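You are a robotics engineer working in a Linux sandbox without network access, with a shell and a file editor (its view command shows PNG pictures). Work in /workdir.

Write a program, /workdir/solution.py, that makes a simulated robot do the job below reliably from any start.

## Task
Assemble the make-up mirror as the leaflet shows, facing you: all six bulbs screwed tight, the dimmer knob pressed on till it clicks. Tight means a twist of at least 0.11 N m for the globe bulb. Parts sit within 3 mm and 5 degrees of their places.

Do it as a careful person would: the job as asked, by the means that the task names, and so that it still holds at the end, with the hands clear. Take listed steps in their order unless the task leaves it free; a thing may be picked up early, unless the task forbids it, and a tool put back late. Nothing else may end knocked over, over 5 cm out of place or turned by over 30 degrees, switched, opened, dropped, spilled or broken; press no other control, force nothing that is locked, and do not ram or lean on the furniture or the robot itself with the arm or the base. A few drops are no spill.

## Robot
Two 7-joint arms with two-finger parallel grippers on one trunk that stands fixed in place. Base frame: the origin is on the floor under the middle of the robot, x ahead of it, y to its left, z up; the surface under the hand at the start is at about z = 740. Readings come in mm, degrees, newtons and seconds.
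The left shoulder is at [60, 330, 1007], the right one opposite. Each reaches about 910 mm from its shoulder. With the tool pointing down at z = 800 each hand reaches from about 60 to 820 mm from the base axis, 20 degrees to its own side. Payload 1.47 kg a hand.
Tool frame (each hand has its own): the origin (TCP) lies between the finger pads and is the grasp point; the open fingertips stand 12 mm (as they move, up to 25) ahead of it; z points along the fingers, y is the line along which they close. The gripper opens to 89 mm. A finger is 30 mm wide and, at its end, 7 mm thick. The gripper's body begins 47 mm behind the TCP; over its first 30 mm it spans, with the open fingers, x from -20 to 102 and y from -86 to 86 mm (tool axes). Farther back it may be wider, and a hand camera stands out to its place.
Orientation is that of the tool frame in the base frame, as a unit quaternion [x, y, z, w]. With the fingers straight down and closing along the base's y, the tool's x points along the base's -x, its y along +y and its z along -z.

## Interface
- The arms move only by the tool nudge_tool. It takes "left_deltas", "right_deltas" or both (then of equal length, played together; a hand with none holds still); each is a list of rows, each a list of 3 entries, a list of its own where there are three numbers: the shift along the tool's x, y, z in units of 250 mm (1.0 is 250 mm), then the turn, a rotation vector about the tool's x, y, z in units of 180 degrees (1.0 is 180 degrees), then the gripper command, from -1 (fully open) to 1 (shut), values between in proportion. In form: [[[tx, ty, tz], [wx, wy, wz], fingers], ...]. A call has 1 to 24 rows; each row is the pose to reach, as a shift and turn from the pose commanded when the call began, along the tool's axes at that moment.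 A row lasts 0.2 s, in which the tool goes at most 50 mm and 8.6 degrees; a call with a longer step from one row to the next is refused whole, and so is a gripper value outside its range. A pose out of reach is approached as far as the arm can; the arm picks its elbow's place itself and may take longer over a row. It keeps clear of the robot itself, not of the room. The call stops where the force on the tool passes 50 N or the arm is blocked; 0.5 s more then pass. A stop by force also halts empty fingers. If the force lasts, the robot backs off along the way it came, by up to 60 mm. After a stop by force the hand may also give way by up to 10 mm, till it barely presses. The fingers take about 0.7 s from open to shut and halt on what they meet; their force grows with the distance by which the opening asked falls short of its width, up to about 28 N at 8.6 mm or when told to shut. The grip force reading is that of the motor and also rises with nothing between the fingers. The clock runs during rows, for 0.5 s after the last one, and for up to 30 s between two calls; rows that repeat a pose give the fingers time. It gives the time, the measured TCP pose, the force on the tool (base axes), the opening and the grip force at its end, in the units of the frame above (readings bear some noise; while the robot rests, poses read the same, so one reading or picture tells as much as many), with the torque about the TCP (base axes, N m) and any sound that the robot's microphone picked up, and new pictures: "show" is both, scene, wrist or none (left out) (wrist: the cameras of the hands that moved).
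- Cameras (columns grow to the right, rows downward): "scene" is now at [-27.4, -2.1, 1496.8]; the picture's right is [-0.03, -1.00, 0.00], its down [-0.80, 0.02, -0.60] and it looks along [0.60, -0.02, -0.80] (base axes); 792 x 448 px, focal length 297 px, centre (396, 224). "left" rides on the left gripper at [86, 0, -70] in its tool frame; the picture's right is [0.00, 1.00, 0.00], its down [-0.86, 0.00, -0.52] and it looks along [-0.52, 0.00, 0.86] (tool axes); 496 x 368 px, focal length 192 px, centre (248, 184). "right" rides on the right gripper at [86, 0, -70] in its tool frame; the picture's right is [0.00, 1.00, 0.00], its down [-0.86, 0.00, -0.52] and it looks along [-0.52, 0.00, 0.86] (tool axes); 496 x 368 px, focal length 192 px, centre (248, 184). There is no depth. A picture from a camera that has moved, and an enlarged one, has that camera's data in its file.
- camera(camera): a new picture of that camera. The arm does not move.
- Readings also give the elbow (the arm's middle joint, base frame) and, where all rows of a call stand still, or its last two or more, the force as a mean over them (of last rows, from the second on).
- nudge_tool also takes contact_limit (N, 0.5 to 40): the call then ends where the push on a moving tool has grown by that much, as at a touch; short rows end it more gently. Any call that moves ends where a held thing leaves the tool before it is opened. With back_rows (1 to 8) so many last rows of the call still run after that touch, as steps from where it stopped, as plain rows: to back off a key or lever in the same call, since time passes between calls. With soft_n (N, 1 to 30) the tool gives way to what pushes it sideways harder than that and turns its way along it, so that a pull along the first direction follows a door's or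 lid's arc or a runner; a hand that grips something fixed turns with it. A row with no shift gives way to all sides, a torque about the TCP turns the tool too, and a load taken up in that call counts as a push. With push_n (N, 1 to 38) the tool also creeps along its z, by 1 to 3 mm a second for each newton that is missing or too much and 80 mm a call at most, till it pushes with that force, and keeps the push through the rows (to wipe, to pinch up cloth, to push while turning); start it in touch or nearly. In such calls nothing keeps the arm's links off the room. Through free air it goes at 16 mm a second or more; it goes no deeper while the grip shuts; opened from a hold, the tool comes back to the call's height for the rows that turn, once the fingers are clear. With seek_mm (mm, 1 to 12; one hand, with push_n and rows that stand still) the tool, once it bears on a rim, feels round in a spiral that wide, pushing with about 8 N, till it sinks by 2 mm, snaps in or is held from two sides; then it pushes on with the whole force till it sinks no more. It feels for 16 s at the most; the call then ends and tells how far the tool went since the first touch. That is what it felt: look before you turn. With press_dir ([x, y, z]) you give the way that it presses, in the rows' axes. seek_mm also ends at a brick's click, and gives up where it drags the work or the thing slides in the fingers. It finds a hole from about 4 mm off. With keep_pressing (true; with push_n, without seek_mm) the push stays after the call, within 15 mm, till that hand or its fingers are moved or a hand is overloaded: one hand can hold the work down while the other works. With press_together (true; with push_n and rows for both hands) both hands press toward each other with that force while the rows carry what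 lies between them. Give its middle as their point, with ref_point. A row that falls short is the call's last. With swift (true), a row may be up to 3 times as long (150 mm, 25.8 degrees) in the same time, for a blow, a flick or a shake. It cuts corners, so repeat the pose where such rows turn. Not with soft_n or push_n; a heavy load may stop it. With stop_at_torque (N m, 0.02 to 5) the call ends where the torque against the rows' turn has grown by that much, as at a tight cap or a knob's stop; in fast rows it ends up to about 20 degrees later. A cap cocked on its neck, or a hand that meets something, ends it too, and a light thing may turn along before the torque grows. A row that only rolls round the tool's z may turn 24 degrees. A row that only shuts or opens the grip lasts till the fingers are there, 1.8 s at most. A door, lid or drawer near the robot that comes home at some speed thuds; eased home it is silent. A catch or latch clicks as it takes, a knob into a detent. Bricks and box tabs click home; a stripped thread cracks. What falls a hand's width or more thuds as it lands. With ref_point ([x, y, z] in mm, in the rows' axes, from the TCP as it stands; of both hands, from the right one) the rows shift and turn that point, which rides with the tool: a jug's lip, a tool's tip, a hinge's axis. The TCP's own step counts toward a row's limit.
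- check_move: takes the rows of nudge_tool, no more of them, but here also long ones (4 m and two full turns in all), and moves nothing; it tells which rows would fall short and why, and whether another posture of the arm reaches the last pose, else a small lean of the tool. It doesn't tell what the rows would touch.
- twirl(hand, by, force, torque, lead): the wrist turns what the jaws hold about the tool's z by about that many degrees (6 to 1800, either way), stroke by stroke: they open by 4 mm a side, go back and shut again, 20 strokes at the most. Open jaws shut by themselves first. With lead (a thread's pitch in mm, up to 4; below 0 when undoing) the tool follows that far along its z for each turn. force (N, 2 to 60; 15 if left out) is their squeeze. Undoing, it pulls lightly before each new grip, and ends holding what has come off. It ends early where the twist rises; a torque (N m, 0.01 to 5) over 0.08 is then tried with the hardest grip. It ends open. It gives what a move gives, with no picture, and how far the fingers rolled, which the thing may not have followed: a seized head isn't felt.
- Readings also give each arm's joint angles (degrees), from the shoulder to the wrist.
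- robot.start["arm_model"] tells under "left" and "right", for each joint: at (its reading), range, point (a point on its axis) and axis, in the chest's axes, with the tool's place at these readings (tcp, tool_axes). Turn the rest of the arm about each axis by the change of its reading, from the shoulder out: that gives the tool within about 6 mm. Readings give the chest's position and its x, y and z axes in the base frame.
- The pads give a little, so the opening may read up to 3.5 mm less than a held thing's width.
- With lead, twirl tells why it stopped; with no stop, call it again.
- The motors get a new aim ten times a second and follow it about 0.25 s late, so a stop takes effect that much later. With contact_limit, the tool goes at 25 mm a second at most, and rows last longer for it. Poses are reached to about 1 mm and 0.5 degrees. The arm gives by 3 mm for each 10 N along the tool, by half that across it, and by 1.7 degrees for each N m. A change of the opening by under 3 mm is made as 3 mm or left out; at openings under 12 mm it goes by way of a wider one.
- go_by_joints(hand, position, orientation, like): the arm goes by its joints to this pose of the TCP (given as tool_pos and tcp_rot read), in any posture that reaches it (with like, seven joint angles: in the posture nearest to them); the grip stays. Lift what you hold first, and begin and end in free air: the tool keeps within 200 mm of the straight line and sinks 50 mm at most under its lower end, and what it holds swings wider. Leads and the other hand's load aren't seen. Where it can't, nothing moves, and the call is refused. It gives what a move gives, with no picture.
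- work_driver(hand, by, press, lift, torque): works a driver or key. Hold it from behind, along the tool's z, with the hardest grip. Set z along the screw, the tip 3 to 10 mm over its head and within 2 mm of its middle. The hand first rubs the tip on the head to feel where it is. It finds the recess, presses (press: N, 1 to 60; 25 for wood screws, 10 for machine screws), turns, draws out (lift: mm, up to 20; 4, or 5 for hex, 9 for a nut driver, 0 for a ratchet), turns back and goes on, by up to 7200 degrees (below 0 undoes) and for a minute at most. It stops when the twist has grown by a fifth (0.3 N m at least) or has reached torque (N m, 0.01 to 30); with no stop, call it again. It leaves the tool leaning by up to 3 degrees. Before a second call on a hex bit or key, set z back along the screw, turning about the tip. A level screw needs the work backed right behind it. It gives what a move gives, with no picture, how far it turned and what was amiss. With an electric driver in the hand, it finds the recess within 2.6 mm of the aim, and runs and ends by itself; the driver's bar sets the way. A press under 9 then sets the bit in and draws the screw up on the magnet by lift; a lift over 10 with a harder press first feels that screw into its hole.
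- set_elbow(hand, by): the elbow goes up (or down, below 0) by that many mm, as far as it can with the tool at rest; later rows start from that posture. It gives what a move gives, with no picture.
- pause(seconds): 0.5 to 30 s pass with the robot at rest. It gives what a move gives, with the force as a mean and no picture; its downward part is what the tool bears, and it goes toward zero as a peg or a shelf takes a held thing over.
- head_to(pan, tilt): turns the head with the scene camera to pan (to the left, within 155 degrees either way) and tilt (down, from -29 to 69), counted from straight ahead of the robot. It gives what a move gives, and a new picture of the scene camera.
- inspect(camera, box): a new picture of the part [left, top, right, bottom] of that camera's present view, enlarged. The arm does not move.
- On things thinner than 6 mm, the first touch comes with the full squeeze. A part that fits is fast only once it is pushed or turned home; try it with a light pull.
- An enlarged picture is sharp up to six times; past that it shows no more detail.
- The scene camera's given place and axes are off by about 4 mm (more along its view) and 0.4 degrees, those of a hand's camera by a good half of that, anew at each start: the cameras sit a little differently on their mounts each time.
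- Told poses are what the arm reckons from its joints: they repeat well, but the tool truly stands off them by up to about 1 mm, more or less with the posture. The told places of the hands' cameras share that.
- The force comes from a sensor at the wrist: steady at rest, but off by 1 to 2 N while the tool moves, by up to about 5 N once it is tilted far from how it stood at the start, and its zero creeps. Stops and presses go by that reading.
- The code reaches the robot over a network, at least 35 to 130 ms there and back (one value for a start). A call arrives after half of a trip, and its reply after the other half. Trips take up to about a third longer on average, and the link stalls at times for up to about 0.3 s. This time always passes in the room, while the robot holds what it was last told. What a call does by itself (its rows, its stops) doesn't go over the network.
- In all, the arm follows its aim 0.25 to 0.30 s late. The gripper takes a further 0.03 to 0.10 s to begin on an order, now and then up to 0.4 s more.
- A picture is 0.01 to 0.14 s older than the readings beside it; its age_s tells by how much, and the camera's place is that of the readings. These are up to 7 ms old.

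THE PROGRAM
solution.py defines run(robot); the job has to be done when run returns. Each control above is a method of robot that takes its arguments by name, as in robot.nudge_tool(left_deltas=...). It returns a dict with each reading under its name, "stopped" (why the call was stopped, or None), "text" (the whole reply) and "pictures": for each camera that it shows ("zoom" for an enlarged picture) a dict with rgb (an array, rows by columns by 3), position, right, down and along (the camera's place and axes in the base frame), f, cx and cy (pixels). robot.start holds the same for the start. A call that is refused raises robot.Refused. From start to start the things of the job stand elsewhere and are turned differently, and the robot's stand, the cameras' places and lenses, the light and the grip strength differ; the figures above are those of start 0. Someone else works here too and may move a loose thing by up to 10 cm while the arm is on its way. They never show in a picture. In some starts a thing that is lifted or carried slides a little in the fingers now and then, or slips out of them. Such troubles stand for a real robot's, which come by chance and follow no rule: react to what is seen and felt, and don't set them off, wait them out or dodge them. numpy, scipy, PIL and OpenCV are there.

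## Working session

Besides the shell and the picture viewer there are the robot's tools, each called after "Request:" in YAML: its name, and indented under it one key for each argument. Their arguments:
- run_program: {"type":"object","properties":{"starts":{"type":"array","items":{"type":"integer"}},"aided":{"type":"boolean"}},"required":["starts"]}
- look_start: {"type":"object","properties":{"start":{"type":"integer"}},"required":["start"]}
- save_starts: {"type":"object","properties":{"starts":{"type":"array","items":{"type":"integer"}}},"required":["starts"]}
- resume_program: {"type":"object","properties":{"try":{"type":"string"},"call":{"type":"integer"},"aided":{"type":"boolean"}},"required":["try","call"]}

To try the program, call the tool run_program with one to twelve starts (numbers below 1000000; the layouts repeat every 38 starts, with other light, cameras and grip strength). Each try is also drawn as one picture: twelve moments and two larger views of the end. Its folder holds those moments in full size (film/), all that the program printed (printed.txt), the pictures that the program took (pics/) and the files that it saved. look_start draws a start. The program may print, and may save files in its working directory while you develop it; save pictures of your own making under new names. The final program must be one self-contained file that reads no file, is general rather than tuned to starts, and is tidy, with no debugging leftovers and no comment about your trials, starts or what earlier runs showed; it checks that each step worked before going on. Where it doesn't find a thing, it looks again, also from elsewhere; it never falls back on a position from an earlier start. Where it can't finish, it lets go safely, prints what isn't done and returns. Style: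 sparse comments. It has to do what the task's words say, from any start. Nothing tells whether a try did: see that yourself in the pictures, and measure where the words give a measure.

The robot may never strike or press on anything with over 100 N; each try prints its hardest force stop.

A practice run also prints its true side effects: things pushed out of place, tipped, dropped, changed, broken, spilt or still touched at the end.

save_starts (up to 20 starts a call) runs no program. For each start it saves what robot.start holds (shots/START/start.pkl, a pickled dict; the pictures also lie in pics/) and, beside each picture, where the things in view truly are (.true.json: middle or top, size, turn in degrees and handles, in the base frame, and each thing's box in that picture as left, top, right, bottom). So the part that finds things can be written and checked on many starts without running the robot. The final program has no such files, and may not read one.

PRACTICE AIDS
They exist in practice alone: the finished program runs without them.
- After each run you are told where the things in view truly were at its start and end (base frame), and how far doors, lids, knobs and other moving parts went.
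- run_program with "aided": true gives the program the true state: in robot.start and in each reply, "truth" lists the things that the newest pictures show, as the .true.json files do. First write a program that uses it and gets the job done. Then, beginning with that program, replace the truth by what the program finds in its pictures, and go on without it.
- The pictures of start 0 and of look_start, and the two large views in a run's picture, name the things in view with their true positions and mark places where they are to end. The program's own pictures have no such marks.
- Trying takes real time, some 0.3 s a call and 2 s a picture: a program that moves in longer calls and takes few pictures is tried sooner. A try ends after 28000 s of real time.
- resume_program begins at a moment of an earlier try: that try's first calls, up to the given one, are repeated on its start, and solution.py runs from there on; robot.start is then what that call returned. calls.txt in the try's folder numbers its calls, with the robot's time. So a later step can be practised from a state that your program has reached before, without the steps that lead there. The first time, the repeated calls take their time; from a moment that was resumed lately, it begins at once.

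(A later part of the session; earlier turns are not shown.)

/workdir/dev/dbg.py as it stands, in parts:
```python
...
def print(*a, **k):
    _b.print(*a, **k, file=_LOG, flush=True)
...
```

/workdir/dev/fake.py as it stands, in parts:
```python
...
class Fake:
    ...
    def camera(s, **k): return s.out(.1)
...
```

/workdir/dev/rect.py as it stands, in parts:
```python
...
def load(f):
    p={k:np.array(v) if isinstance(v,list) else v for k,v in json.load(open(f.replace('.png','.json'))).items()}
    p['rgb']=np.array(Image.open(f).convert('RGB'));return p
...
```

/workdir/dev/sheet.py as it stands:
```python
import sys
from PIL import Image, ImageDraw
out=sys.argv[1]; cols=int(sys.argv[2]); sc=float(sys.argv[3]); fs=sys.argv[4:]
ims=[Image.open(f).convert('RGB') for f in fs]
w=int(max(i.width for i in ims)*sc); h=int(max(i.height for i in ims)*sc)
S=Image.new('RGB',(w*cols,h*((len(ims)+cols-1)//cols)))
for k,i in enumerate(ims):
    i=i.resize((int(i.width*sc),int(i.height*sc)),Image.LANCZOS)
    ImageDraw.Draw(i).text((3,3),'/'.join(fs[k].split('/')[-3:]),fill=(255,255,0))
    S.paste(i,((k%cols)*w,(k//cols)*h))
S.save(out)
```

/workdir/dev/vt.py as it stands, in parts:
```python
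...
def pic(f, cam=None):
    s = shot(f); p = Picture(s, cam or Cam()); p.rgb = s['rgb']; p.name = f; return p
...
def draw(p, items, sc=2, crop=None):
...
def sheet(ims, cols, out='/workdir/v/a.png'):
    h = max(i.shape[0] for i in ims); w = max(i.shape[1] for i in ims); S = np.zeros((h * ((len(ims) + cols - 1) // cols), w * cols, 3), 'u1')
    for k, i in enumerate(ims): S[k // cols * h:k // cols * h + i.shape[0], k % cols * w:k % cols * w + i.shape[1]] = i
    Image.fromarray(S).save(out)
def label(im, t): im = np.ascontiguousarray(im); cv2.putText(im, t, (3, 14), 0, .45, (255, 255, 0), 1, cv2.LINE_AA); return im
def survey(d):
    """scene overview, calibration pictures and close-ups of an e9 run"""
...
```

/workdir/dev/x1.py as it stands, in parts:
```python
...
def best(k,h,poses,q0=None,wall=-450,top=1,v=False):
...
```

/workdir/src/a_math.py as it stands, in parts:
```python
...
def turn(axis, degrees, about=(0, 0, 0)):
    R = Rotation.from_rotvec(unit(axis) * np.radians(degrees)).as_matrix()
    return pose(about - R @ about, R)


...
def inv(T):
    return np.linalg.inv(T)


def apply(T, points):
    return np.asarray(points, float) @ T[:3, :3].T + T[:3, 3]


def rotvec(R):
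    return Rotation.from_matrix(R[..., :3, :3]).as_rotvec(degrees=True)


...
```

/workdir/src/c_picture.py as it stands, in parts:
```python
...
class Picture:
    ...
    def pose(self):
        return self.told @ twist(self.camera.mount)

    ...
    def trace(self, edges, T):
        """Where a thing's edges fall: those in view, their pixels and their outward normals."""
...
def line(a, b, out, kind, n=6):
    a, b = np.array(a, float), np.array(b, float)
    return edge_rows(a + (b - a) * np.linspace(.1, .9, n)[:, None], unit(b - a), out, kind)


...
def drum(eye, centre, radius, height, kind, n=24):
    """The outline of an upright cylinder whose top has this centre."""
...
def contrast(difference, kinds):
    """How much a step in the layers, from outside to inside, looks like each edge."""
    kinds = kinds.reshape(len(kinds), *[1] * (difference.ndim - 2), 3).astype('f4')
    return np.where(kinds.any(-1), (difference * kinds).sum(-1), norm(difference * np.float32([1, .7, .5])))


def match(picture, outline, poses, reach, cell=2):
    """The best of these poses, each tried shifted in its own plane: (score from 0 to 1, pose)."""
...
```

```bash
cd /workdir; cat dev/mk.sh dev/dbg.py dev/e8.py dev/e9.py dev/vt.py dev/t1.py dev/fake.py
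```

```text
cd /workdir; cat src/*.py dev/dbg.py dev/$1.py > solution.py; python3 -c "import ast;ast.parse(open('solution.py').read())"


# ---- development only
import time as _time, pickle as _pickle
np.set_printoptions(precision=2, suppress=True, linewidth=200)
import builtins as _b, os as _os
_LOG = None if _os.environ.get('FAKE') else open('log.txt', 'w')
def print(*a, **k):
    _b.print(*a, **k, file=_LOG, flush=True)
def _log(job, name, k, r):
    if name in ('inspect', 'camera'): return
    h = k.get('hand') or ('left' if 'left_deltas' in k else 'right' if 'right_deltas' in k else getattr(job, '_h', 'left'))
    job._h = h
    extra = [l for l in r['text'].split('\n') if not l.startswith(('t:', 'left_', 'right_', 'chest', 'head pan', 'truth', 'left joints', 'right joints'))]
    o = {a: b for a, b in k.items() if a not in ('left_deltas', 'right_deltas', 'hand', 'position', 'orientation', 'like')}
    n = len(k.get(h + '_deltas', []))
    f = lambda v, d=1: '[' + ' '.join(f'{x:.{d}f}' for x in v) + ']'
    dq = '' if 'like' not in k else ' dq=%.0f' % np.abs(np.array(k['like']) - r[h + '_joint angles']).max()
    print(f"#{job.calls} t={r['t']} {name[:5]}{n or ''} {h[0].upper()} {o or ''} p={f(r[h+'_tool_pos'])} F={f(r[h+'_contact_force'])} T={f(r[h+'_torque'],2)} op={r[h+'_opening']} gf={r[h+'_gripper_force']} q={f(r[h+'_joint angles'],0)}{dq}", ' | '.join(extra)[:260])
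def truth(job, name, near=None, cam='scene', r=None):
    T = [t for t in (r or job.robot.camera(camera=cam))['truth'] if name in t['name']]
    if near is not None: T.sort(key=lambda t: norm(np.array(t['centre']) - near))
    t = T[0] if T else None
    print('   TRUTH', name, t and {k: v for k, v in t.items() if k not in ('size', 'name', 'box')}); return t
def szoom(job, P, z):
    c = job.robot.start['pictures']['scene']; v = np.asarray(P, float) - c['position']; u = 396 + c['f'] * (v @ c['right']) / (v @ c['along']); w = 224 + c['f'] * (v @ c['down']) / (v @ c['along'])
    a, b = 396 / z, 224 / z; u = np.clip(u, a, 792 - a); w = np.clip(w, b, 448 - b); job.robot.inspect(camera='scene', box=[int(u - a), int(w - b), int(u + a), int(w + b)])
def hzoom(arm, P, z):
    C = arm.pose @ pose([86.5, 0, -70.3], np.array([[0, 1, 0], [-.856, 0, -.517], [-.517, 0, .856]]).T); v = apply(inv(C), P); u = 248 + 192 * v[0] / v[2]; w = 184 + 192 * v[1] / v[2]
    a, b = 248 / z, 184 / z; u = np.clip(u, a, 496 - a); w = np.clip(w, b, 368 - b)
    return arm.job.robot.inspect(camera=arm.side, box=[int(u - a), int(w - b), int(u + a), int(w + b)])
class XJob:
    def __init__(s, robot):
        s.robot, s.state, s.room, s.calls = robot, robot.start, Room(), 0
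        s.scene = Camera(s, 'scene', lambda: np.eye(4)); s.left, s.right = Arm(s, 'left'), Arm(s, 'right'); s.left.other, s.right.other = s.right, s.left
    def call(s, name, **k):
        s.state = {**s.state, **getattr(s.robot, name)(**k)}; s.calls += 1; _log(s, name, k, s.state); return s.state
    def walls(s, F):
        x, y = F[:2]
        s.room.things['walls'] = [(shift(0, y - 570 - 500, 1000), (2000, 500, 2000), 0), (shift(x + 640 + 500, 0, 1000), (500, 2000, 2000), 0),
                                  (shift(x + 30 + 500, y + 600 + 500, 1000), (500, 500, 2000), 0)]
def plate_balls():
    return np.array([(x, y, 0, 14) for x in (-86, -43, 0, 43, 86) for y in (-108, -54, 0, 54, 108)] + [(x, y, 0, 10) for x in (-14, 14) for y in (-145, -172)], float)
def carried(G, balls):
    return np.c_[apply(inv(G), balls[:, :3]), balls[:, 3]]
def run(robot):
    j = XJob(robot); L, R = j.left, j.right
    t = truth(j, 'mirror frame', r=robot.start); F = flat(*t['centre'][:2], 781, t['yaw']) @ shift(0, 31, 0); j.walls(t['centre'])
    j.room.things['frame'] = [(F @ shift(0, -31, -10), (98, 151, 35), 0)]
    pitch, w = 35, 48
    def top(depth, lift=0, s=1): return pointing((0, 120 - depth + 24, lift), -Y, s * X)
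    opts = []
    for s in (-1, 1):
        G = F @ turn(X, pitch, np.array([0, 120, -9.])) @ top(16, w / 2 - 13, s)
        opts.append((0, [shift(0, 0, 70) @ G @ shift(0, 0, -50), G @ shift(0, 0, -30), G, shift(0, -60, 170) @ G]))
    i = L.reach(opts, width=w); s = (-1, 1)[i]; print('side', s); P = opts[i][1]
    L.move(P[1], settle=1); hzoom(L, apply(F, (0, 120, 0)), 2)
    L.move(P[2], step=8, settle=1, contact_limit=6); hzoom(L, apply(F, (0, 120, 0)), 3)
    L.grip(0); hzoom(L, apply(F, (0, 120, 0)), 3)
    # tilted poses of the frame
    def tilted(a):
        rail = apply(F, (0, -100, -9)); A = turn(F[:3, 0], min(a, 17), rail) @ F
        return A if a <= 17 else turn(F[:3, 0], a - 17, apply(A, (0, -182, -9))) @ A
    path = [tilted(a) @ turn(X, pitch - a, np.array([0, 120, -9.])) @ top(18, 0, s) for a in (6, 12, 17, 23, 29, 35)]
    L.move(*path, step=15, settle=1); L.force(); hzoom(L, L.pose[:3, 3], 3); szoom(j, t['centre'], 3); truth(j, 'mirror frame')
    L.grip(26); L.move(L.pose @ shift(0, 0, 36), step=10, settle=1); L.grip(0); hzoom(L, L.pose[:3, 3], 3); truth(j, 'mirror frame')
    L.move(shift(0, 0, 50) @ L.pose, step=15, settle=1); L.force(); truth(j, 'mirror frame'); szoom(j, t['centre'], 3)
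    G = top(54, 0, s); L.load = carried(G, plate_balls()); del j.room.things['frame']
    j.room.things['rest'] = [(F @ shift(0, -35, -25), (95, 155, 16), 0)]
    U = pose((450, 20, 1010), np.array([-Y, Z, -X]).T)
    L.move(shift(0, 0, 40) @ L.pose, step=20)
    L.travel(U @ G, step=30); L.force(); truth(j, 'mirror frame'); szoom(j, U[:3, 3], 2)
    j.room.things['frame'] = [(U @ shift(0, -31, 0), (98, 151, 9), 0)]
    opts = []
    for s2 in (1, -1):
        H = pointing((98 - 60 + 24, 45, 0), -X, s2 * Y)
        opts.append((0, [U @ H @ shift(0, 0, -100), U @ H]))
    i = R.reach(opts, width=45); print('right', i); hzoom(R, apply(U, (98, 45, 0)), 2)
    R.move(opts[i][1][1], step=15, settle=1); hzoom(R, apply(U, (98, 45, 0)), 2); R.grip(0); R.force(); L.grip(50); R.force(); L.load = L.load[:0]
    L.move(L.pose @ shift(0, 0, -70), step=20); truth(j, 'mirror frame')
    for k in range(4):
        szoom(j, apply(U, (0, -150, 0)), 6); j.call('pause', seconds=5); 
    R.move(shift(0, 0, -30) @ R.pose, shift(0, 0, 30) @ R.pose, R.pose, step=30); szoom(j, apply(U, (0, -150, 0)), 6); truth(j, 'mirror frame'); R.force()
import json
class Picture:
    def __init__(s, shot, cam): s.shot = shot
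def hover(point, yaw, tilt=0, back=90):
    return shift(point) @ turn(Z, yaw) @ pointing((0, 0, 0), -Z, X) @ turn(Y, tilt) @ shift(0, 0, -back)
def run(robot):
    j = XJob(robot); L, R = j.left, j.right
    j.walls((200, 40))
    L.park(); R.park(); print(L.pose[:3, 3], R.pose[:3, 3], L.reading('elbow'), R.reading('elbow'))
    r = j.call('head_to', pan=0, tilt=52); j.scene = Camera(j, 'scene', lambda: np.eye(4))
    T = r['truth']; json.dump(T, open('truth.json', 'w'))
    t = truth(j, 'mirror frame', r=r); c = np.array(t['centre']); j.walls(c)
    F = flat(*c[:2], 781, t['yaw']) @ shift(0, 31, 0)
    j.room.things['frame'] = [(F @ shift(0, -31, -10), (98, 151, 35), 0)]
    j.room.things['leaflet'] = [(shift(c[0] + 465, c[1] + 360, 870), (200, 300, 135), 0)]
    j.room.things['low'] = [(shift(c[0] + 200, c[1], 770), (300, 500, 25), 0)]
    for dx, dy in ((200, 300), (200, -250), (-10, 250), (-10, -220)): j.scene.look(c + [dx, dy, -30], 160)
    for A in (L, R):
        p = F[:3, 3] * [1, 1, 0] + unit((A.chain.points[0] - F[:3, 3]) * [1, 1, 0]) * 30 + [0, 0, 990]
        opts = [(0, [hover(p, y + s * d, back=0) for d in (0, 100, 200)]) for y in range(0, 360, 60) for s in (1, -1)]
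        try:
            P = opts[A.reach(opts)][1]
            for k, Q in enumerate(P):
                if k: A.move(Q, swing=8, settle=1)
                A.camera.look(F[:3, 3] + 25 * Z, 140)
            for u in T:
                q = np.array(u['centre']); left = q[1] > c[1]
                if 'foot' in u['name']:
                    if A is L: continue
                    A.reach([(abs(tl) / 10, [hover(q, y, tl, 150)]) for y in range(0, 360, 45) for tl in (0, 20, -20)]); A.camera.look(q, 100)
                elif left == (A is L) and u['name'] in ('ring dish', 'dimmer knob', 'globe bulb'):
                    A.reach([(abs(tl - 25 * ('bulb' in u['name'])) / 10, [hover(q, y, tl, 100)]) for y in range(0, 360, 45) for tl in (0, 25, -20)]); A.camera.look(q, 60)
                elif left == (A is L) and 'board' in u['name']:
                    A.reach([(abs(tl) / 10, [hover(q, y, tl, 170)]) for y in range(0, 360, 45) for tl in (0, 20, -20)]); A.camera.look(q, 115)
                else: continue
                print('PIC', j.calls, u['name'], u['centre'])
            A.park()
        except Trouble as e: print('TROUBLE', e)
"""offline vision test helpers"""
import os; os.environ['FAKE']='1'; os.environ['OMP_NUM_THREADS']='1'
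import glob, json, re, time, pickle
from PIL import Image
for f in sorted(glob.glob('/workdir/src/*.py')): exec(compile(open(f).read(), f, 'exec'))
np.set_printoptions(precision=2, suppress=True, linewidth=200)
class Cam:
    def __init__(s): s.mount = np.zeros(6)
def shot(f):
    p = json.load(open(f.replace('.png', '.json'))); p['rgb'] = np.array(Image.open(f).convert('RGB')); return p
def pic(f, cam=None):
    s = shot(f); p = Picture(s, cam or Cam()); p.rgb = s['rgb']; p.name = f; return p
def zooms(d): return sorted(glob.glob(d + '/pics/*_zoom.png'))
def draw(p, items, sc=2, crop=None):
    im = cv2.resize(p.rgb, None, fx=sc, fy=sc, interpolation=cv2.INTER_CUBIC); U = []
    for outline, T in items:
        e, u, n = p.trace(outline(p.eye(T)), T); U.append(u)
        for a, b in zip(u, n):
            q = ((a + .5) * sc - .5); cv2.circle(im, tuple((q * 8).astype(int)), 8, (0, 255, 255), -1, cv2.LINE_AA, 3)
    if crop and len(np.vstack(U)):
        U = np.vstack(U) * sc; c = (U.min(0) + U.max(0)) / 2; im = cv2.getRectSubPix(im, (crop, crop), tuple(map(float, c)))
    return im
def sheet(ims, cols, out='/workdir/v/a.png'):
    h = max(i.shape[0] for i in ims); w = max(i.shape[1] for i in ims); S = np.zeros((h * ((len(ims) + cols - 1) // cols), w * cols, 3), 'u1')
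    for k, i in enumerate(ims): S[k // cols * h:k // cols * h + i.shape[0], k % cols * w:k % cols * w + i.shape[1]] = i
    Image.fromarray(S).save(out)
def label(im, t): im = np.ascontiguousarray(im); cv2.putText(im, t, (3, 14), 0, .45, (255, 255, 0), 1, cv2.LINE_AA); return im
def survey(d):
    """scene overview, calibration pictures and close-ups of an e9 run"""
    Z_ = zooms(d); T = json.load(open(d + '/truth.json')); names = [l.split(None, 2)[2].strip() for l in open(d + '/log.txt') if l.startswith('PIC')]
    st = int(d.split('start')[-1]); cams = {'left': Cam(), 'right': Cam()}; out = dict(truth=T, cal={'left': [], 'right': []}, close=[], cams=cams, scene=[f for f in Z_[:4]])
    c = [t for t in T if t['name'] == 'mirror frame'][0]; k = 4
    nl = sum(1 for n in names if 'foot' not in n and json.loads(n[n.index('['):])[1] > c['centre'][1])
    for h, ns in (('left', names[:nl]), ('right', names[nl:])):
        out['cal'][h] = [pic(f, cams[h]) for f in Z_[k:k + 3]]; k += 3
        for n in ns:
            cc = json.loads(n[n.index('['):]); out['close'].append(([t for t in T if t['centre'] == cc][0], pic(Z_[k], cams[h]))); k += 1
    out['F'] = flat(*c['centre'][:2], 781, c['yaw']) @ shift(0, 31, 0); return out
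exec(open('/workdir/dev/vt.py').read())
ims=[]
for d in sorted(glob.glob('/workdir/runs/010*')):
    S=survey(d);print(d)
    for h in('left','right'):
        P=S['cal'][h];t=time.time()
        sc,T=match(P[0],frame_outline,[S['F']@turn(Z,a) for a in(-2,0,2)],12)
        sh,T=fit(P,frame_outline,T,(8,8,.7,.1,.1,2),6,mount=(2.5,2.5,3,.25,.25,.25))
        sh,T=fit(P,frame_outline,T,(8,8,.7,.1,.1,2),2,mount=(2.5,2.5,3,.25,.25,.25)) if 0 else (sh,T)
        print(h,round(sc,2),round(sh,2),P[0].camera.mount,T[:3,3]-S['F'][:3,3],round(yaw_of(T)-yaw_of(S['F']),2),round(time.time()-t,2))
        for p in P:
            s1,T1=fit([p],frame_outline,T,(8,8,8,2,2,2),2);print('     ',round(s1,2),T1[:3,3]-T[:3,3],rotvec(inv(T)@T1))
    ims.append(draw(P[1],[(frame_outline,T)],1.5))
sheet(ims,2)
"""kinematic stand-in for the robot: catches coding errors and tests planning offline"""
import os; os.environ['FAKE'] = '1'; os.environ['OMP_NUM_THREADS'] = '1'
import pickle, json, sys, time, numpy as np
from scipy.spatial.transform import Rotation
class Fake:
    class Refused(Exception): pass
    def __init__(s, start, M):
        s.M = M; s.start = pickle.load(open(f'/workdir/shots/{start}/start.pkl', 'rb')); s.r = dict(s.start)
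        L = []
        for c in ['scene', 'left', 'right']:
            for t in json.load(open(f'/workdir/shots/{start}/pics/000_{c}.true.json'))['things']:
                if not any(t['name'] == u['name'] and t['centre'] == u['centre'] for u in L): L.append(t)
        s.start['truth'] = s.r['truth'] = L; s.r['text'] = ''
        s.ch = {h: M.Chain(s.start['arm_model'][h], M.pose(s.start['chest position'])) for h in ('left', 'right')}
        s.q = {h: np.radians(s.start[h + '_joint angles']) for h in s.ch}; s.t = 0
    def out(s, dt):
        s.t += dt; s.r = dict(s.r); s.r['t'] = round(s.t, 1)
        for h in s.ch:
            T = s.ch[h].forward(s.q[h][None])[0][0]; s.r[h + '_tool_pos'] = T[:3, 3].tolist(); s.r[h + '_tcp_rot'] = Rotation.from_matrix(T[:3, :3]).as_quat().tolist(); s.r[h + '_joint angles'] = np.degrees(s.q[h]).tolist()
        return s.r
    def nudge_tool(s, **k):
        s.r['text'] = ''
        for h in s.ch:
            if h + '_deltas' not in k: continue
            rows = k[h + '_deltas']; assert len(rows) <= 24
            T = s.ch[h].forward(s.q[h][None])[0][0]
            P = [T @ s.M.twist(np.r_[np.array(r[0]) * 250, np.array(r[1]) * 180]) for r in rows]
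            path, miss = s.ch[h].follow(s.q[h][None], P); s.q[h] = path[0, -1]
            if miss[0] > 2 or (path[0] < s.ch[h].limits[:, 0]).any() or (path[0] > s.ch[h].limits[:, 1]).any(): s.r['text'] = 'out of reach'
            s.r[h + '_opening'] = round(89 * (1 - rows[-1][2]) / 2, 1)
        return s.out(.2 * len(rows) + .6)
    def go_by_joints(s, hand, position, orientation, like):
        d = np.abs(np.degrees(s.q[hand]) - like).max(); s.q[hand] = np.radians(like); return s.out(1 + d / 50)
    def pause(s, seconds): return s.out(seconds)
    def camera(s, **k): return s.out(.1)
    def inspect(s, **k): return {'pictures': {'zoom': s.start['pictures']['scene']}, 'text': '', 'stopped': None, 'truth': s.r['truth']}
    def head_to(s, **k): return {**s.out(1), 'pictures': {'scene': s.start['pictures']['scene']}}
    def __getattr__(s, n): return lambda **k: s.out(1)
if __name__ == '__main__':
    sys.path.insert(0, '/workdir'); import solution as M
    for st in sys.argv[1:]:
        t = time.time(); M.run(Fake(int(st), M)); print('cpu', time.time() - t)
```

```bash
cd /workdir; cat runs/010_start1/truth.json | head -c 2500; echo; ls runs/010_start1/pics | head -50; python3 dev/sheet.py v/a.png 2 0.8 $(ls runs/010_start1/pics/*_zoom.png | head -4)
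```

```text
[{"name": "mirror foot", "centre": [663.0, -140.0, 767.0], "size": [200.0, 115.0, 54.0], "yaw": -100.0, "tilt": 0, "foot_top_z": [740.0, 794.0]}, {"name": "mirror frame", "centre": [418.0, -119.0, 789.0], "size": [196.0, 302.0, 34.0], "yaw": 6.0, "tilt": 0, "foot_top_z": [772.0, 806.0]}, {"name": "ring dish", "centre": [587.0, 183.0, 761.0], "size": [56.0, 56.0, 26.0], "yaw": -92.0, "tilt": 0, "foot_top_z": [748.0, 774.0]}, {"name": "dimmer knob", "centre": [463.0, -446.0, 757.0], "size": [26.0, 26.0, 18.0], "yaw": -100.0, "tilt": 0, "foot_top_z": [748.0, 766.0]}, {"name": "globe bulb", "centre": [481.0, 162.0, 764.0], "size": [40.0, 40.0, 60.0], "yaw": 23.0, "tilt": 70, "foot_top_z": [727.0, 800.0]}, {"name": "globe bulb", "centre": [596.0, 86.0, 769.0], "size": [40.0, 40.0, 60.0], "yaw": 93.0, "tilt": 93, "foot_top_z": [745.0, 793.0]}, {"name": "globe bulb", "centre": [665.0, 191.0, 764.0], "size": [40.0, 40.0, 60.0], "yaw": -71.0, "tilt": 68, "foot_top_z": [729.0, 798.0]}, {"name": "globe bulb", "centre": [413.0, -366.0, 761.0], "size": [40.0, 40.0, 60.0], "yaw": 119.0, "tilt": 92, "foot_top_z": [734.0, 787.0]}, {"name": "globe bulb", "centre": [492.0, -366.0, 767.0], "size": [40.0, 40.0, 60.0], "yaw": 146.0, "tilt": 88, "foot_top_z": [743.0, 791.0]}, {"name": "globe bulb", "centre": [622.0, -347.0, 764.0], "size": [40.0, 40.0, 60.0], "yaw": 70.0, "tilt": 70, "foot_top_z": [736.0, 793.0]}, {"name": "black bulb board", "centre": [531.0, -401.0, 750.0], "size": [150.0, 220.0, 21.0], "yaw": -95.0, "tilt": 0, "foot_top_z": [740.0, 761.0]}, {"name": "frame rest", "centre": [418.0, -123.0, 756.0], "size": [310.0, 190.0, 32.0], "yaw": -84.0, "tilt": 0, "foot_top_z": [740.0, 772.0]}]
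000_left.json
000_left.png
000_right.json
000_right.png
000_scene.json
000_scene.png
005_scene.json
005_scene.png
006_zoom.json
006_zoom.png
007_zoom.json
007_zoom.png
008_zoom.json
008_zoom.png
009_zoom.json
009_zoom.png
011_zoom.json
011_zoom.png
014_zoom.json
014_zoom.png
016_zoom.json
016_zoom.png
018_zoom.json
018_zoom.png
021_zoom.json
021_zoom.png
024_zoom.json
024_zoom.png
028_zoom.json
028_zoom.png
032_zoom.json
032_zoom.png
035_zoom.json
035_zoom.png
037_zoom.json
037_zoom.png
040_zoom.json
040_zoom.png
042_zoom.json
042_zoom.png
045_zoom.json
045_zoom.png
047_zoom.json
047_zoom.png
049_zoom.json
049_zoom.png
051_zoom.json
051_zoom.png
```

View /workdir/v/a.png

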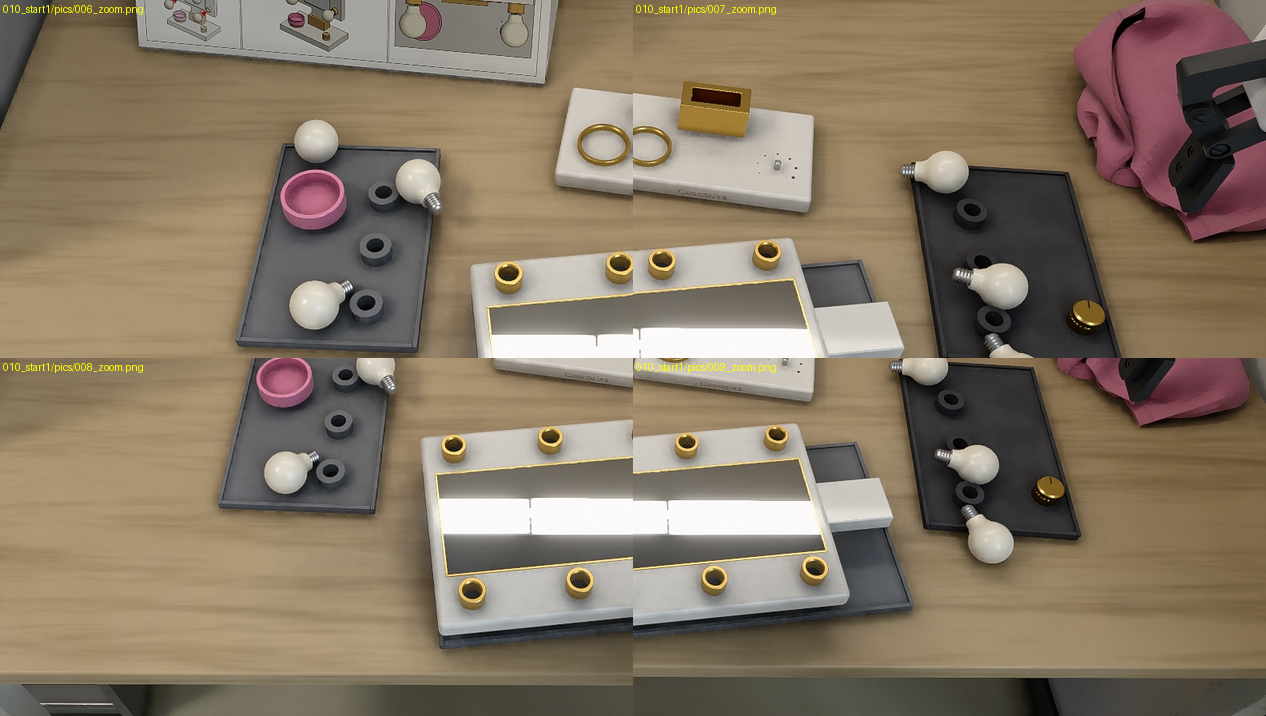

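```bash
cd /workdir; cat > dev/t2.py <<'E'
exec(open('/workdir/dev/vt.py').read())
Ss=[survey(d) for d in sorted(glob.glob('/workdir/runs/010*'))]
for r,top,h in [(11.5,0,16),(11,0,16),(10.7,0,16),(10.5,0,16),(10.2,0,16),(10.7,-1,15),(11,-1,15),(11,-1.5,14.5),(11.3,-1.5,14.5),(11,-2,14),(10.5,-1,15)]:
    def so(eye,n=16): return drum(eye, np.array([0,0,top*1.]), r, h, GOLD, n)
    socket_outline=so
    out=[]
    for S in Ss:
        for hd in('left','right'):
            P=S['cal'][hd];P[0].camera.mount=np.zeros(6)
            sc,T=match(P[0],frame_outline,[S['F']@turn(Z,a) for a in(-2,0,2)],12)
            sh,T=fit(P,frame_outline,T,(8,8,.7,.1,.1,2),6,mount=(2.5,2.5,3,.25,.25,.25))
            out.append([sh,P[0].camera.mount[2],T[2,3]-781])
    print(r,top,h,np.mean(out,0),np.array(out)[:,0])
E
python3 dev/t2.py; python3 dev/sheet.py v/a.png 3 0.9 $(ls runs/010_start1/pics/*_zoom.png | sed -n '5,10p')
```

```text
11.5 0 16 [ 0.45 -0.57 -0.04] [0.45 0.5  0.36 0.46 0.52 0.37 0.46 0.47]
11 0 16 [ 0.67 -0.48 -0.02] [0.65 0.75 0.38 0.62 0.84 0.58 0.79 0.71]
10.7 0 16 [ 0.78 -0.12  0.  ] [0.8  0.91 0.42 0.76 0.87 0.83 0.86 0.81]
10.5 0 16 [0.84 0.26 0.03] [0.88 0.93 0.59 0.83 0.89 0.88 0.89 0.83]
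10.2 0 16 [0.81 0.23 0.04] [0.81 0.88 0.67 0.9  0.76 0.83 0.85 0.8 ]
10.7 -1 15 [0.87 0.66 0.06] [0.91 0.96 0.65 0.86 0.91 0.92 0.89 0.85]
11 -1 15 [0.75 0.3  0.02] [0.72 0.9  0.48 0.69 0.89 0.7  0.87 0.79]
11 -1.5 14.5 [0.79 0.54 0.04] [0.79 0.92 0.51 0.76 0.9  0.8  0.89 0.81]
11.3 -1.5 14.5 [0.61 0.19 0.01] [0.55 0.66 0.43 0.54 0.84 0.48 0.68 0.7 ]
11 -2 14 [0.85 1.01 0.08] [0.84 0.92 0.72 0.8  0.9  0.86 0.91 0.86]
10.5 -1 15 [0.88 0.69 0.07] [0.89 0.94 0.72 0.93 0.89 0.9  0.91 0.88]
```

View /workdir/v/a.png

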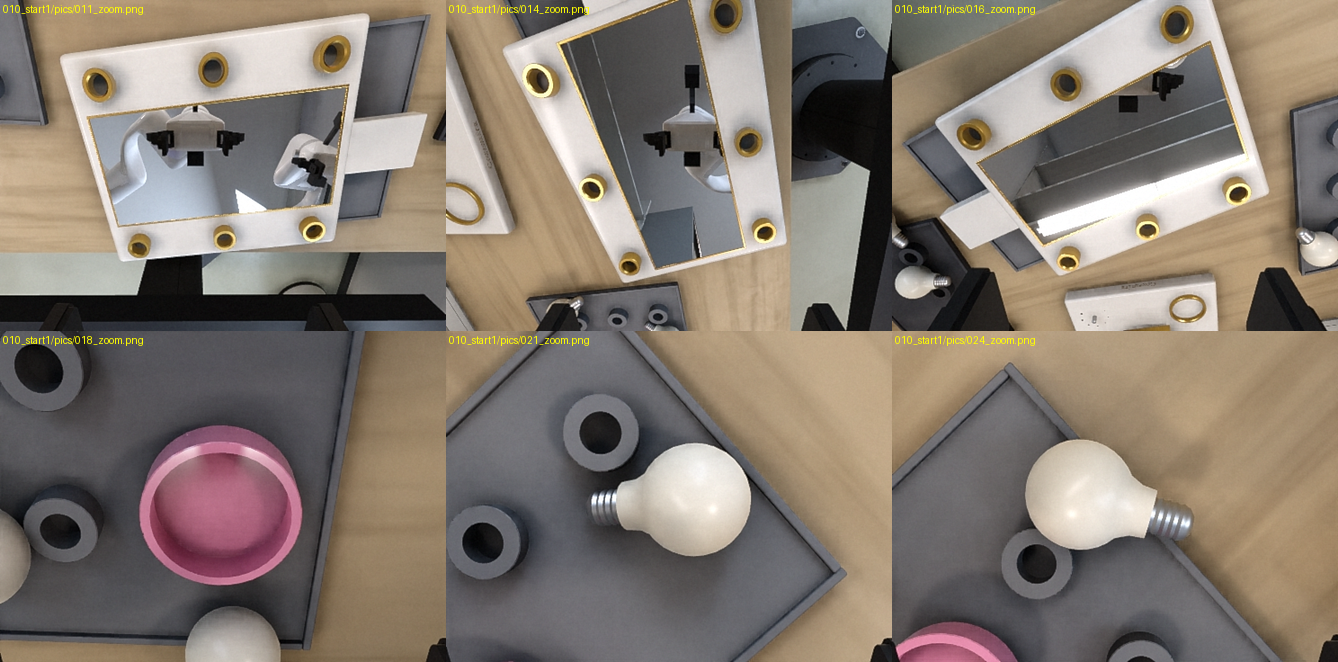

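```bash
cd /workdir; cat >> dev/vt.py <<'E'
def misses(p, outline, T, window=1.5):
    """signed edge misses in mm (outward +), edges"""
    edges, u, normals = p.trace(outline(p.eye(T)), T); k = p.f / apply(inv(p.pose) @ T, edges[:, :3])[:, 2]
    w = max(3, window * k.mean()); s = np.arange(-w - 1.5, w + 1.6, .5)
    strips = sum(p.at(u[:, None] + normals[:, None] * s[:, None] + d * normals[:, None, ::-1] * [1, -1]) for d in (-1.5, 0, 1.5)) / 3
    st, s = contrast(strips[:, :-4] - strips[:, 4:], edges[:, 9:]), s[2:-2]
    i, n = st[:, 1:-1].argmax(1) + 1, np.arange(len(u)); a, b, c = st[n, i - 1], st[n, i], st[n, i + 1]
    return (s[i] + .25 * np.clip((a - c) / np.minimum(a - 2 * b + c, -1e-6), -2, 2)) / k, b, edges
def tune(make, x0, cases, steps, rounds=2):
    """cases(outline) -> [(picture, T)]; coordinate search on robust miss"""
    def cost(x):
        o = make(*x); m = np.concatenate([misses(p, o, T)[0] for p, T in cases(o)]); return np.mean(1 - np.exp(-(m / .5) ** 2)), np.median(np.abs(m))
    x = np.array(x0, float); best = cost(x)
    for r in range(rounds):
        for i in range(len(x)):
            for sg in (1, -1):
                while steps[i]:
                    y = x.copy(); y[i] += sg * steps[i] / (r + 1); c = cost(y)
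                    if c[0] < best[0] - 1e-3: x, best = y, c
                    else: break
        print(x, best)
    return x
E
cat > dev/t2.py <<'E'
exec(open('/workdir/dev/vt.py').read())
Ss=[survey(d) for d in sorted(glob.glob('/workdir/runs/010*'))]
def make(r,top,r2,bot):
    def so(eye,n=16):
        a=drum(eye,np.array([0,0,top]),r,top-bot,GOLD,n); low=a[:,2]<bot+.01; a[low,:2]*=r2/r; return a
    return lambda eye: np.vstack([so(eye - s) + np.r_[s, np.zeros(9)] for s in SOCKETS])
def cases(o):
    out=[]
    for S in Ss:
        for hd in('left','right'):
            P=S['cal'][hd];P[0].camera.mount=np.zeros(6)
            sh,T=fit(P,o,S['F'],(8,8,.7,.1,.1,2),6,mount=(2.5,2.5,3,.25,.25,.25))
            out+=[(p,T) for p in P]
    return out
x=tune(make,[10.5,-1,10.5,-16],cases,[.3,.5,.3,.5])
o=make(*x)
for S in Ss:
    for hd in('left','right'):
        P=S['cal'][hd];P[0].camera.mount=np.zeros(6)
        sh,T=fit(P,o,S['F'],(8,8,.7,.1,.1,2),6,mount=(2.5,2.5,3,.25,.25,.25))
        print(hd,round(sh,2),P[0].camera.mount,T[:3,3]-S['F'][:3,3],[np.median(np.abs(misses(p,o,T)[0])).round(2) for p in P])
S=Ss[1];P=S['cal']['left'];sh,T=fit(P,o,S['F'],(8,8,.7,.1,.1,2),3)
sheet([draw(P[0],[(o,T)],2.5)],1)
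E
time python3 dev/t2.py
```

```text
[ 10.8  -2.5  10.5 -16. ] (np.float64(0.42635304521587725), np.float64(0.32151739412864383))
[ 10.95  -2.75  10.35 -16.  ] (np.float64(0.41432408969683526), np.float64(0.3084685829558321))
left 0.92 [ 1.81 -2.06  1.77  0.11  0.01 -0.02] [ 0.28 -0.61  0.17] [np.float64(0.3), np.float64(0.43), np.float64(0.21)]
right 0.98 [-1.14 -0.81  0.54 -0.02 -0.12 -0.07] [-0.15 -0.44  0.07] [np.float64(0.3), np.float64(0.25), np.float64(0.29)]
left 0.86 [-2.09 -1.3   9.57  0.06 -0.17 -0.05] [1.14 0.78 0.5 ] [np.float64(0.4), np.float64(0.32), np.float64(0.27)]
right 0.96 [ 0.41  0.9  -4.65 -0.02  0.06  0.03] [ 0.2  -0.44 -0.26] [np.float64(0.38), np.float64(0.45), np.float64(0.32)]
left 0.89 [ 0.31 -0.09 -0.21  0.03 -0.04 -0.01] [ 0.56 -0.43  0.  ] [np.float64(0.29), np.float64(0.47), np.float64(0.22)]
right 0.94 [-0.7  -3.51  0.36  0.1  -0.15 -0.07] [ 0.32 -0.5   0.15] [np.float64(0.28), np.float64(0.3), np.float64(0.35)]
left 0.92 [-0.84  1.1  -0.07  0.1  -0.09 -0.05] [-1.08 -0.86 -0.05] [np.float64(0.29), np.float64(0.32), np.float64(0.2)]
right 0.91 [ 1.18 -0.    0.01 -0.02 -0.05 -0.04] [-0.13 -0.35 -0.  ] [np.float64(0.45), np.float64(0.25), np.float64(0.38)]
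real	0m49.212s
user	0m48.420s
sys	0m0.724s
```

View /workdir/v/a.png

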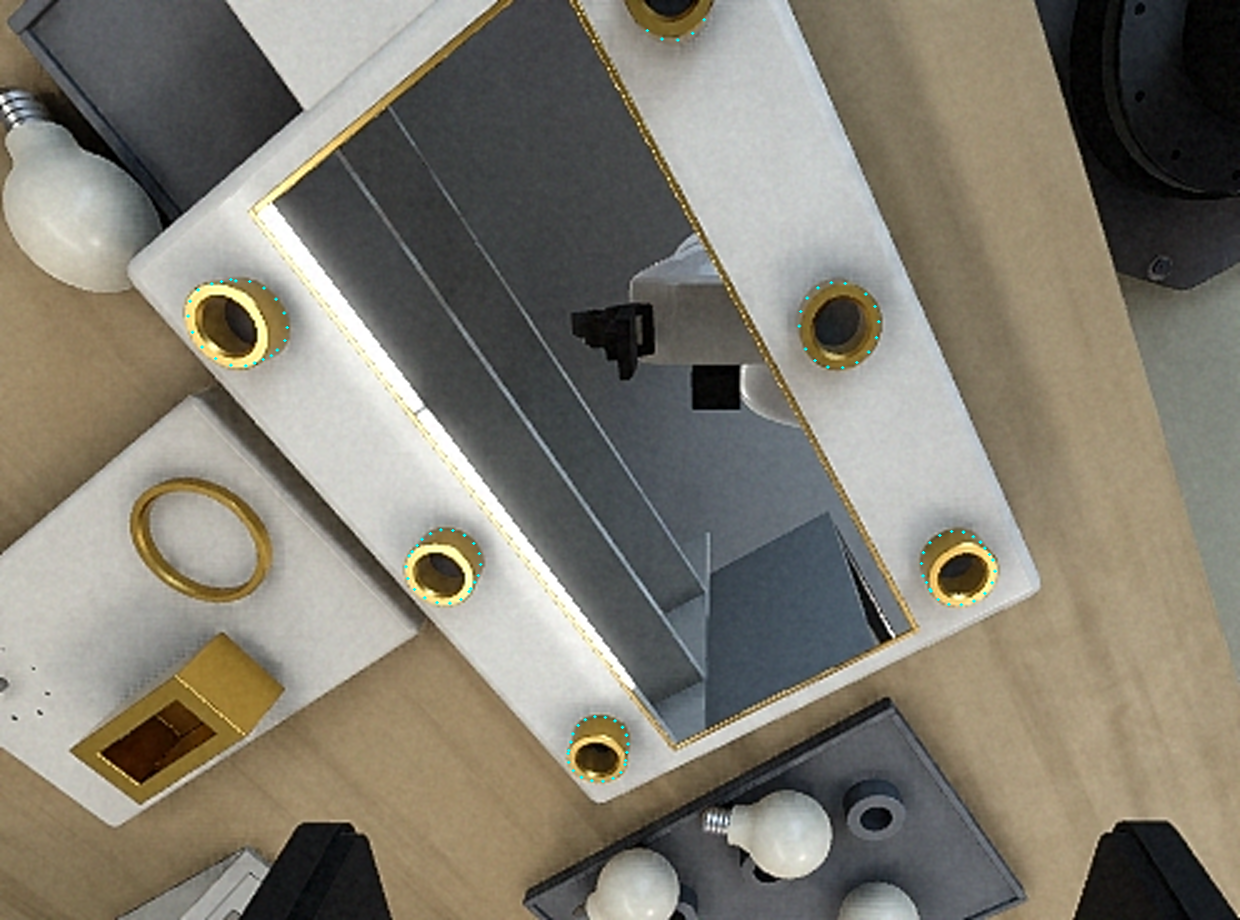

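```bash
cd /workdir; cat > dev/t3.py <<'E'
exec(open('/workdir/dev/vt.py').read())
ims=[]
for st,h,m in ((1,'left',[1.81,-2.06,1.77,.11,.01,-.02]),(6,'left',[-2.09,-1.3,9.57,.06,-.17,-.05]),(6,'right',[0.41,0.9,-4.65,-0.02,0.06,0.03]),(11,'right',[-0.7,-3.51,0.36,0.1,-0.15,-0.07])):
    S=pickle.load(open(f'/workdir/shots/{st}/start.pkl','rb'))
    p=pic(f'/workdir/shots/{st}/pics/000_{h}.png'); T=pose(S[h+'_tool_pos'],Rotation.from_quat(S[h+'_tcp_rot']).as_matrix())
    w=S[h+'_opening']/2
    def o(eye): return np.vstack([line((x0,s*w,z0),(x1,s*w,z1),-s*Y,ANY,n) for s in(1,-1) for x0,z0,x1,z1,n in ((-20,12,20,12,9),(16,17,16,-33,9))])
    print(p.f, (inv(T)@p.told)[:3,3])
    a=draw(p,[(o,T)],1.3); p.camera.mount=np.array(m); b=draw(p,[(o,T)],1.3)
    ims+=[label(a[240:],f'{st} {h} told'),label(b[240:],'corrected')]
sheet(ims,2)
E
python3 dev/t3.py
```

```text
191.9 [ 84.8  -0.7 -71.3]
191.9 [ 86.2   -0.64 -71.1 ]
191.9 [ 86.3   -0.14 -70.5 ]
191.9 [ 84.74  -0.13 -70.63]
```

View /workdir/v/a.png

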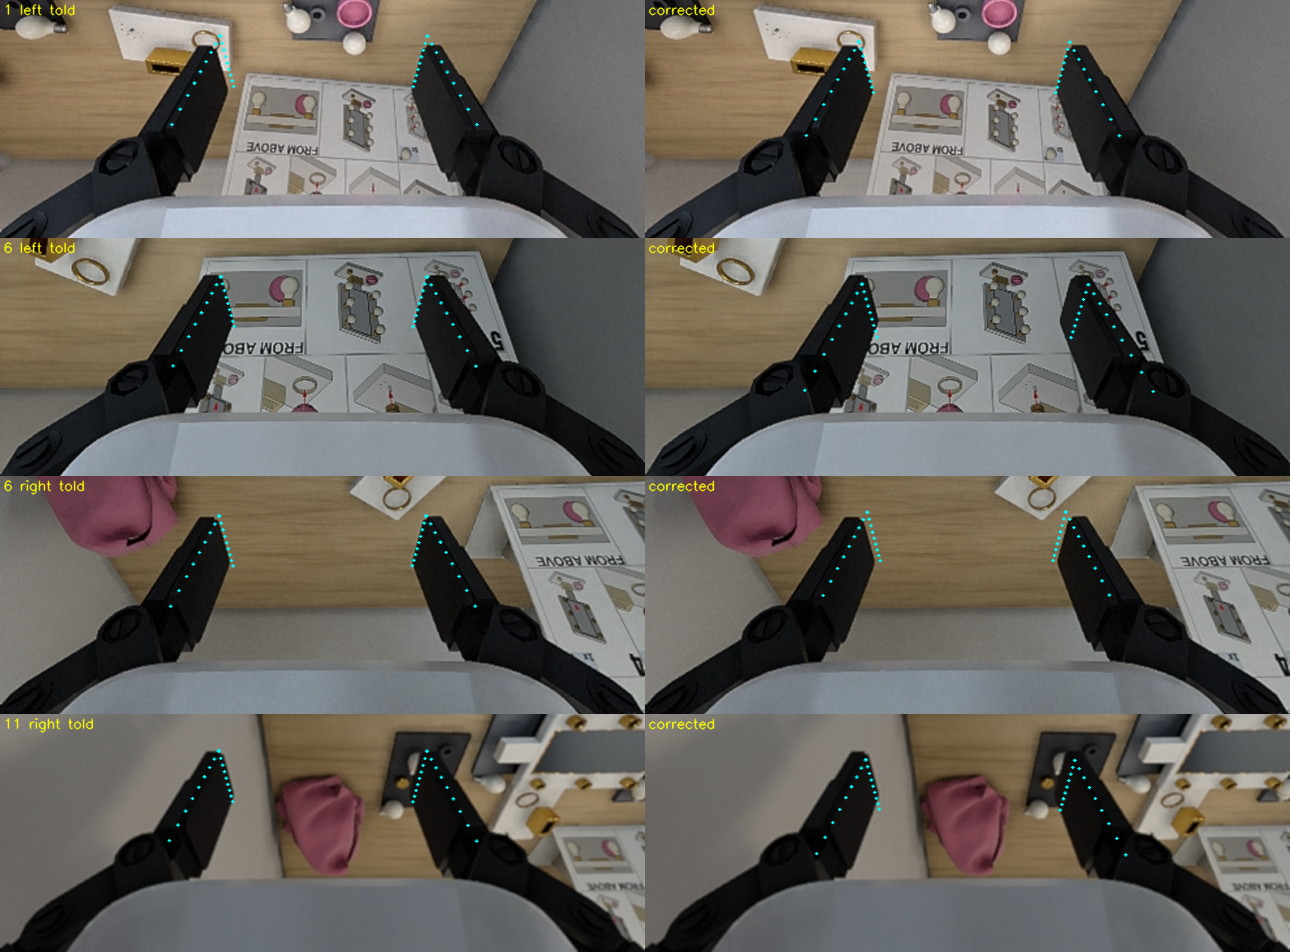

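```bash
cd /workdir; cat > dev/t3.py <<'E'
exec(open('/workdir/dev/vt.py').read())
ims=[]
for st in range(20):
  for h in ('left','right'):
    S=pickle.load(open(f'/workdir/shots/{st}/start.pkl','rb'))
    p=pic(f'/workdir/shots/{st}/pics/000_{h}.png'); T=pose(S[h+'_tool_pos'],Rotation.from_quat(S[h+'_tcp_rot']).as_matrix())
    C=inv(T)@p.told; N=pose([86,0,-70],np.array([[0,1,0],[-.856,0,-.517],[-.517,0,.856]]).T)
    g=p.rgb.astype('f4').mean(2)
    # gripper body top edge & finger extremes
    def edge(pr): 
        d=np.abs(np.diff(cv2.GaussianBlur(np.log(pr+10).reshape(-1,1),(0,0),1).ravel())); i=d[1:-1].argmax()+1; return i+.5*(d[i-1]-d[i+1])/(d[i-1]-2*d[i]+d[i+1])+.5
    body=edge(g[315:335,240:256].mean(1))+315
    l=edge(g[238:242,165:185].mean(0))+165; r=edge(g[238:242,312:332].mean(0))+312
    if st in (0,1,2,3,4,5,6,11,14): print(st,h,p.f,S[h+'_opening'],C[:3,3],rotvec(inv(N)@C),'body %.1f l %.1f r %.1f mid %.1f w %.1f'%(body,l,r,(l+r)/2,r-l))
    if st in (1,6,11,14): ims.append(label(cv2.resize(p.rgb[200:345,130:370],None,fx=1.35,fy=1.35),f'{st}{h}'))
sheet(ims,4)
E
python3 dev/t3.py
```

```text
0 left 191.9 88.8 [ 86.46   0.47 -70.97] [ 0.09 -0.02  0.05] body 332.1 l 177.7 r 321.2 mid 249.4 w 143.4
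0 right 191.9 88.8 [ 86.7   0.2 -70.1] [0.04 0.02 0.02] body 330.3 l 174.9 r 326.1 mid 250.5 w 151.2
1 left 191.9 88.8 [ 84.8  -0.7 -71.3] [ 0.01  0.05 -0.06] body 331.7 l 170.7 r 319.6 mid 245.2 w 148.9
1 right 191.9 88.8 [ 85.26  -0.8  -70.47] [ 0.07  0.06 -0.04] body 330.6 l 176.4 r 324.1 mid 250.3 w 147.8
2 left 191.9 88.8 [ 85.46  -0.83 -71.07] [ 0.01 -0.04  0.08] body 319.0 l 169.6 r 324.1 mid 246.8 w 154.5
2 right 191.9 88.8 [ 85.8   -0.33 -70.5 ] [ 0.01 -0.09  0.09] body 316.4 l 167.1 r 320.3 mid 243.7 w 153.2
3 left 191.9 88.8 [ 84.7  -0.4 -71.4] [ 0.05 -0.07  0.04] body 316.3 l 170.4 r 322.3 mid 246.3 w 151.9
3 right 191.9 88.8 [ 85.3  -0.6 -70.4] [ 0.03 -0.01  0.03] body 330.2 l 173.5 r 322.0 mid 247.8 w 148.5
4 left 191.9 88.7 [ 84.7    0.27 -71.2 ] [ 0.02 -0.05  0.02] body 328.0 l 170.1 r 321.3 mid 245.7 w 151.2
4 right 191.9 88.7 [ 85.4   -0.03 -70.4 ] [ 0.01 -0.11  0.06] body 332.4 l 173.1 r 318.3 mid 245.7 w 145.2
5 left 191.9 88.8 [ 85.16   1.2  -71.37] [-0.03 -0.02 -0.03] body 316.8 l 172.4 r 323.4 mid 247.9 w 151.0
5 right 191.9 88.8 [ 84.76   0.7  -70.57] [ 0.01 -0.06  0.01] body 328.5 l 179.5 r 328.9 mid 254.2 w 149.4
6 left 191.9 88.8 [ 86.2   -0.64 -71.1 ] [-0.   -0.01 -0.04] body 325.2 l 177.0 r 320.5 mid 248.7 w 143.5
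6 right 191.9 88.8 [ 86.3   -0.14 -70.5 ] [-0.01 -0.01  0.03] body 332.9 l 173.3 r 319.5 mid 246.4 w 146.2
11 left 191.9 88.7 [ 84.7   0.3 -71.4] [ 0.06 -0.   -0.09] body 325.3 l 181.2 r 314.4 mid 247.8 w 133.2
11 right 191.9 88.7 [ 84.74  -0.13 -70.63] [ 0.04 -0.06 -0.06] body 316.5 l 177.3 r 314.9 mid 246.1 w 137.6
14 left 191.9 88.8 [ 84.8  -1.1 -71.6] [ 0.04  0.04 -0.02] body 330.3 l 174.7 r 318.8 mid 246.8 w 144.1
14 right 191.9 88.8 [ 85.56  -0.8  -70.57] [-0.02  0.03  0.07] body 316.6 l 174.7 r 322.7 mid 248.7 w 148.1
```

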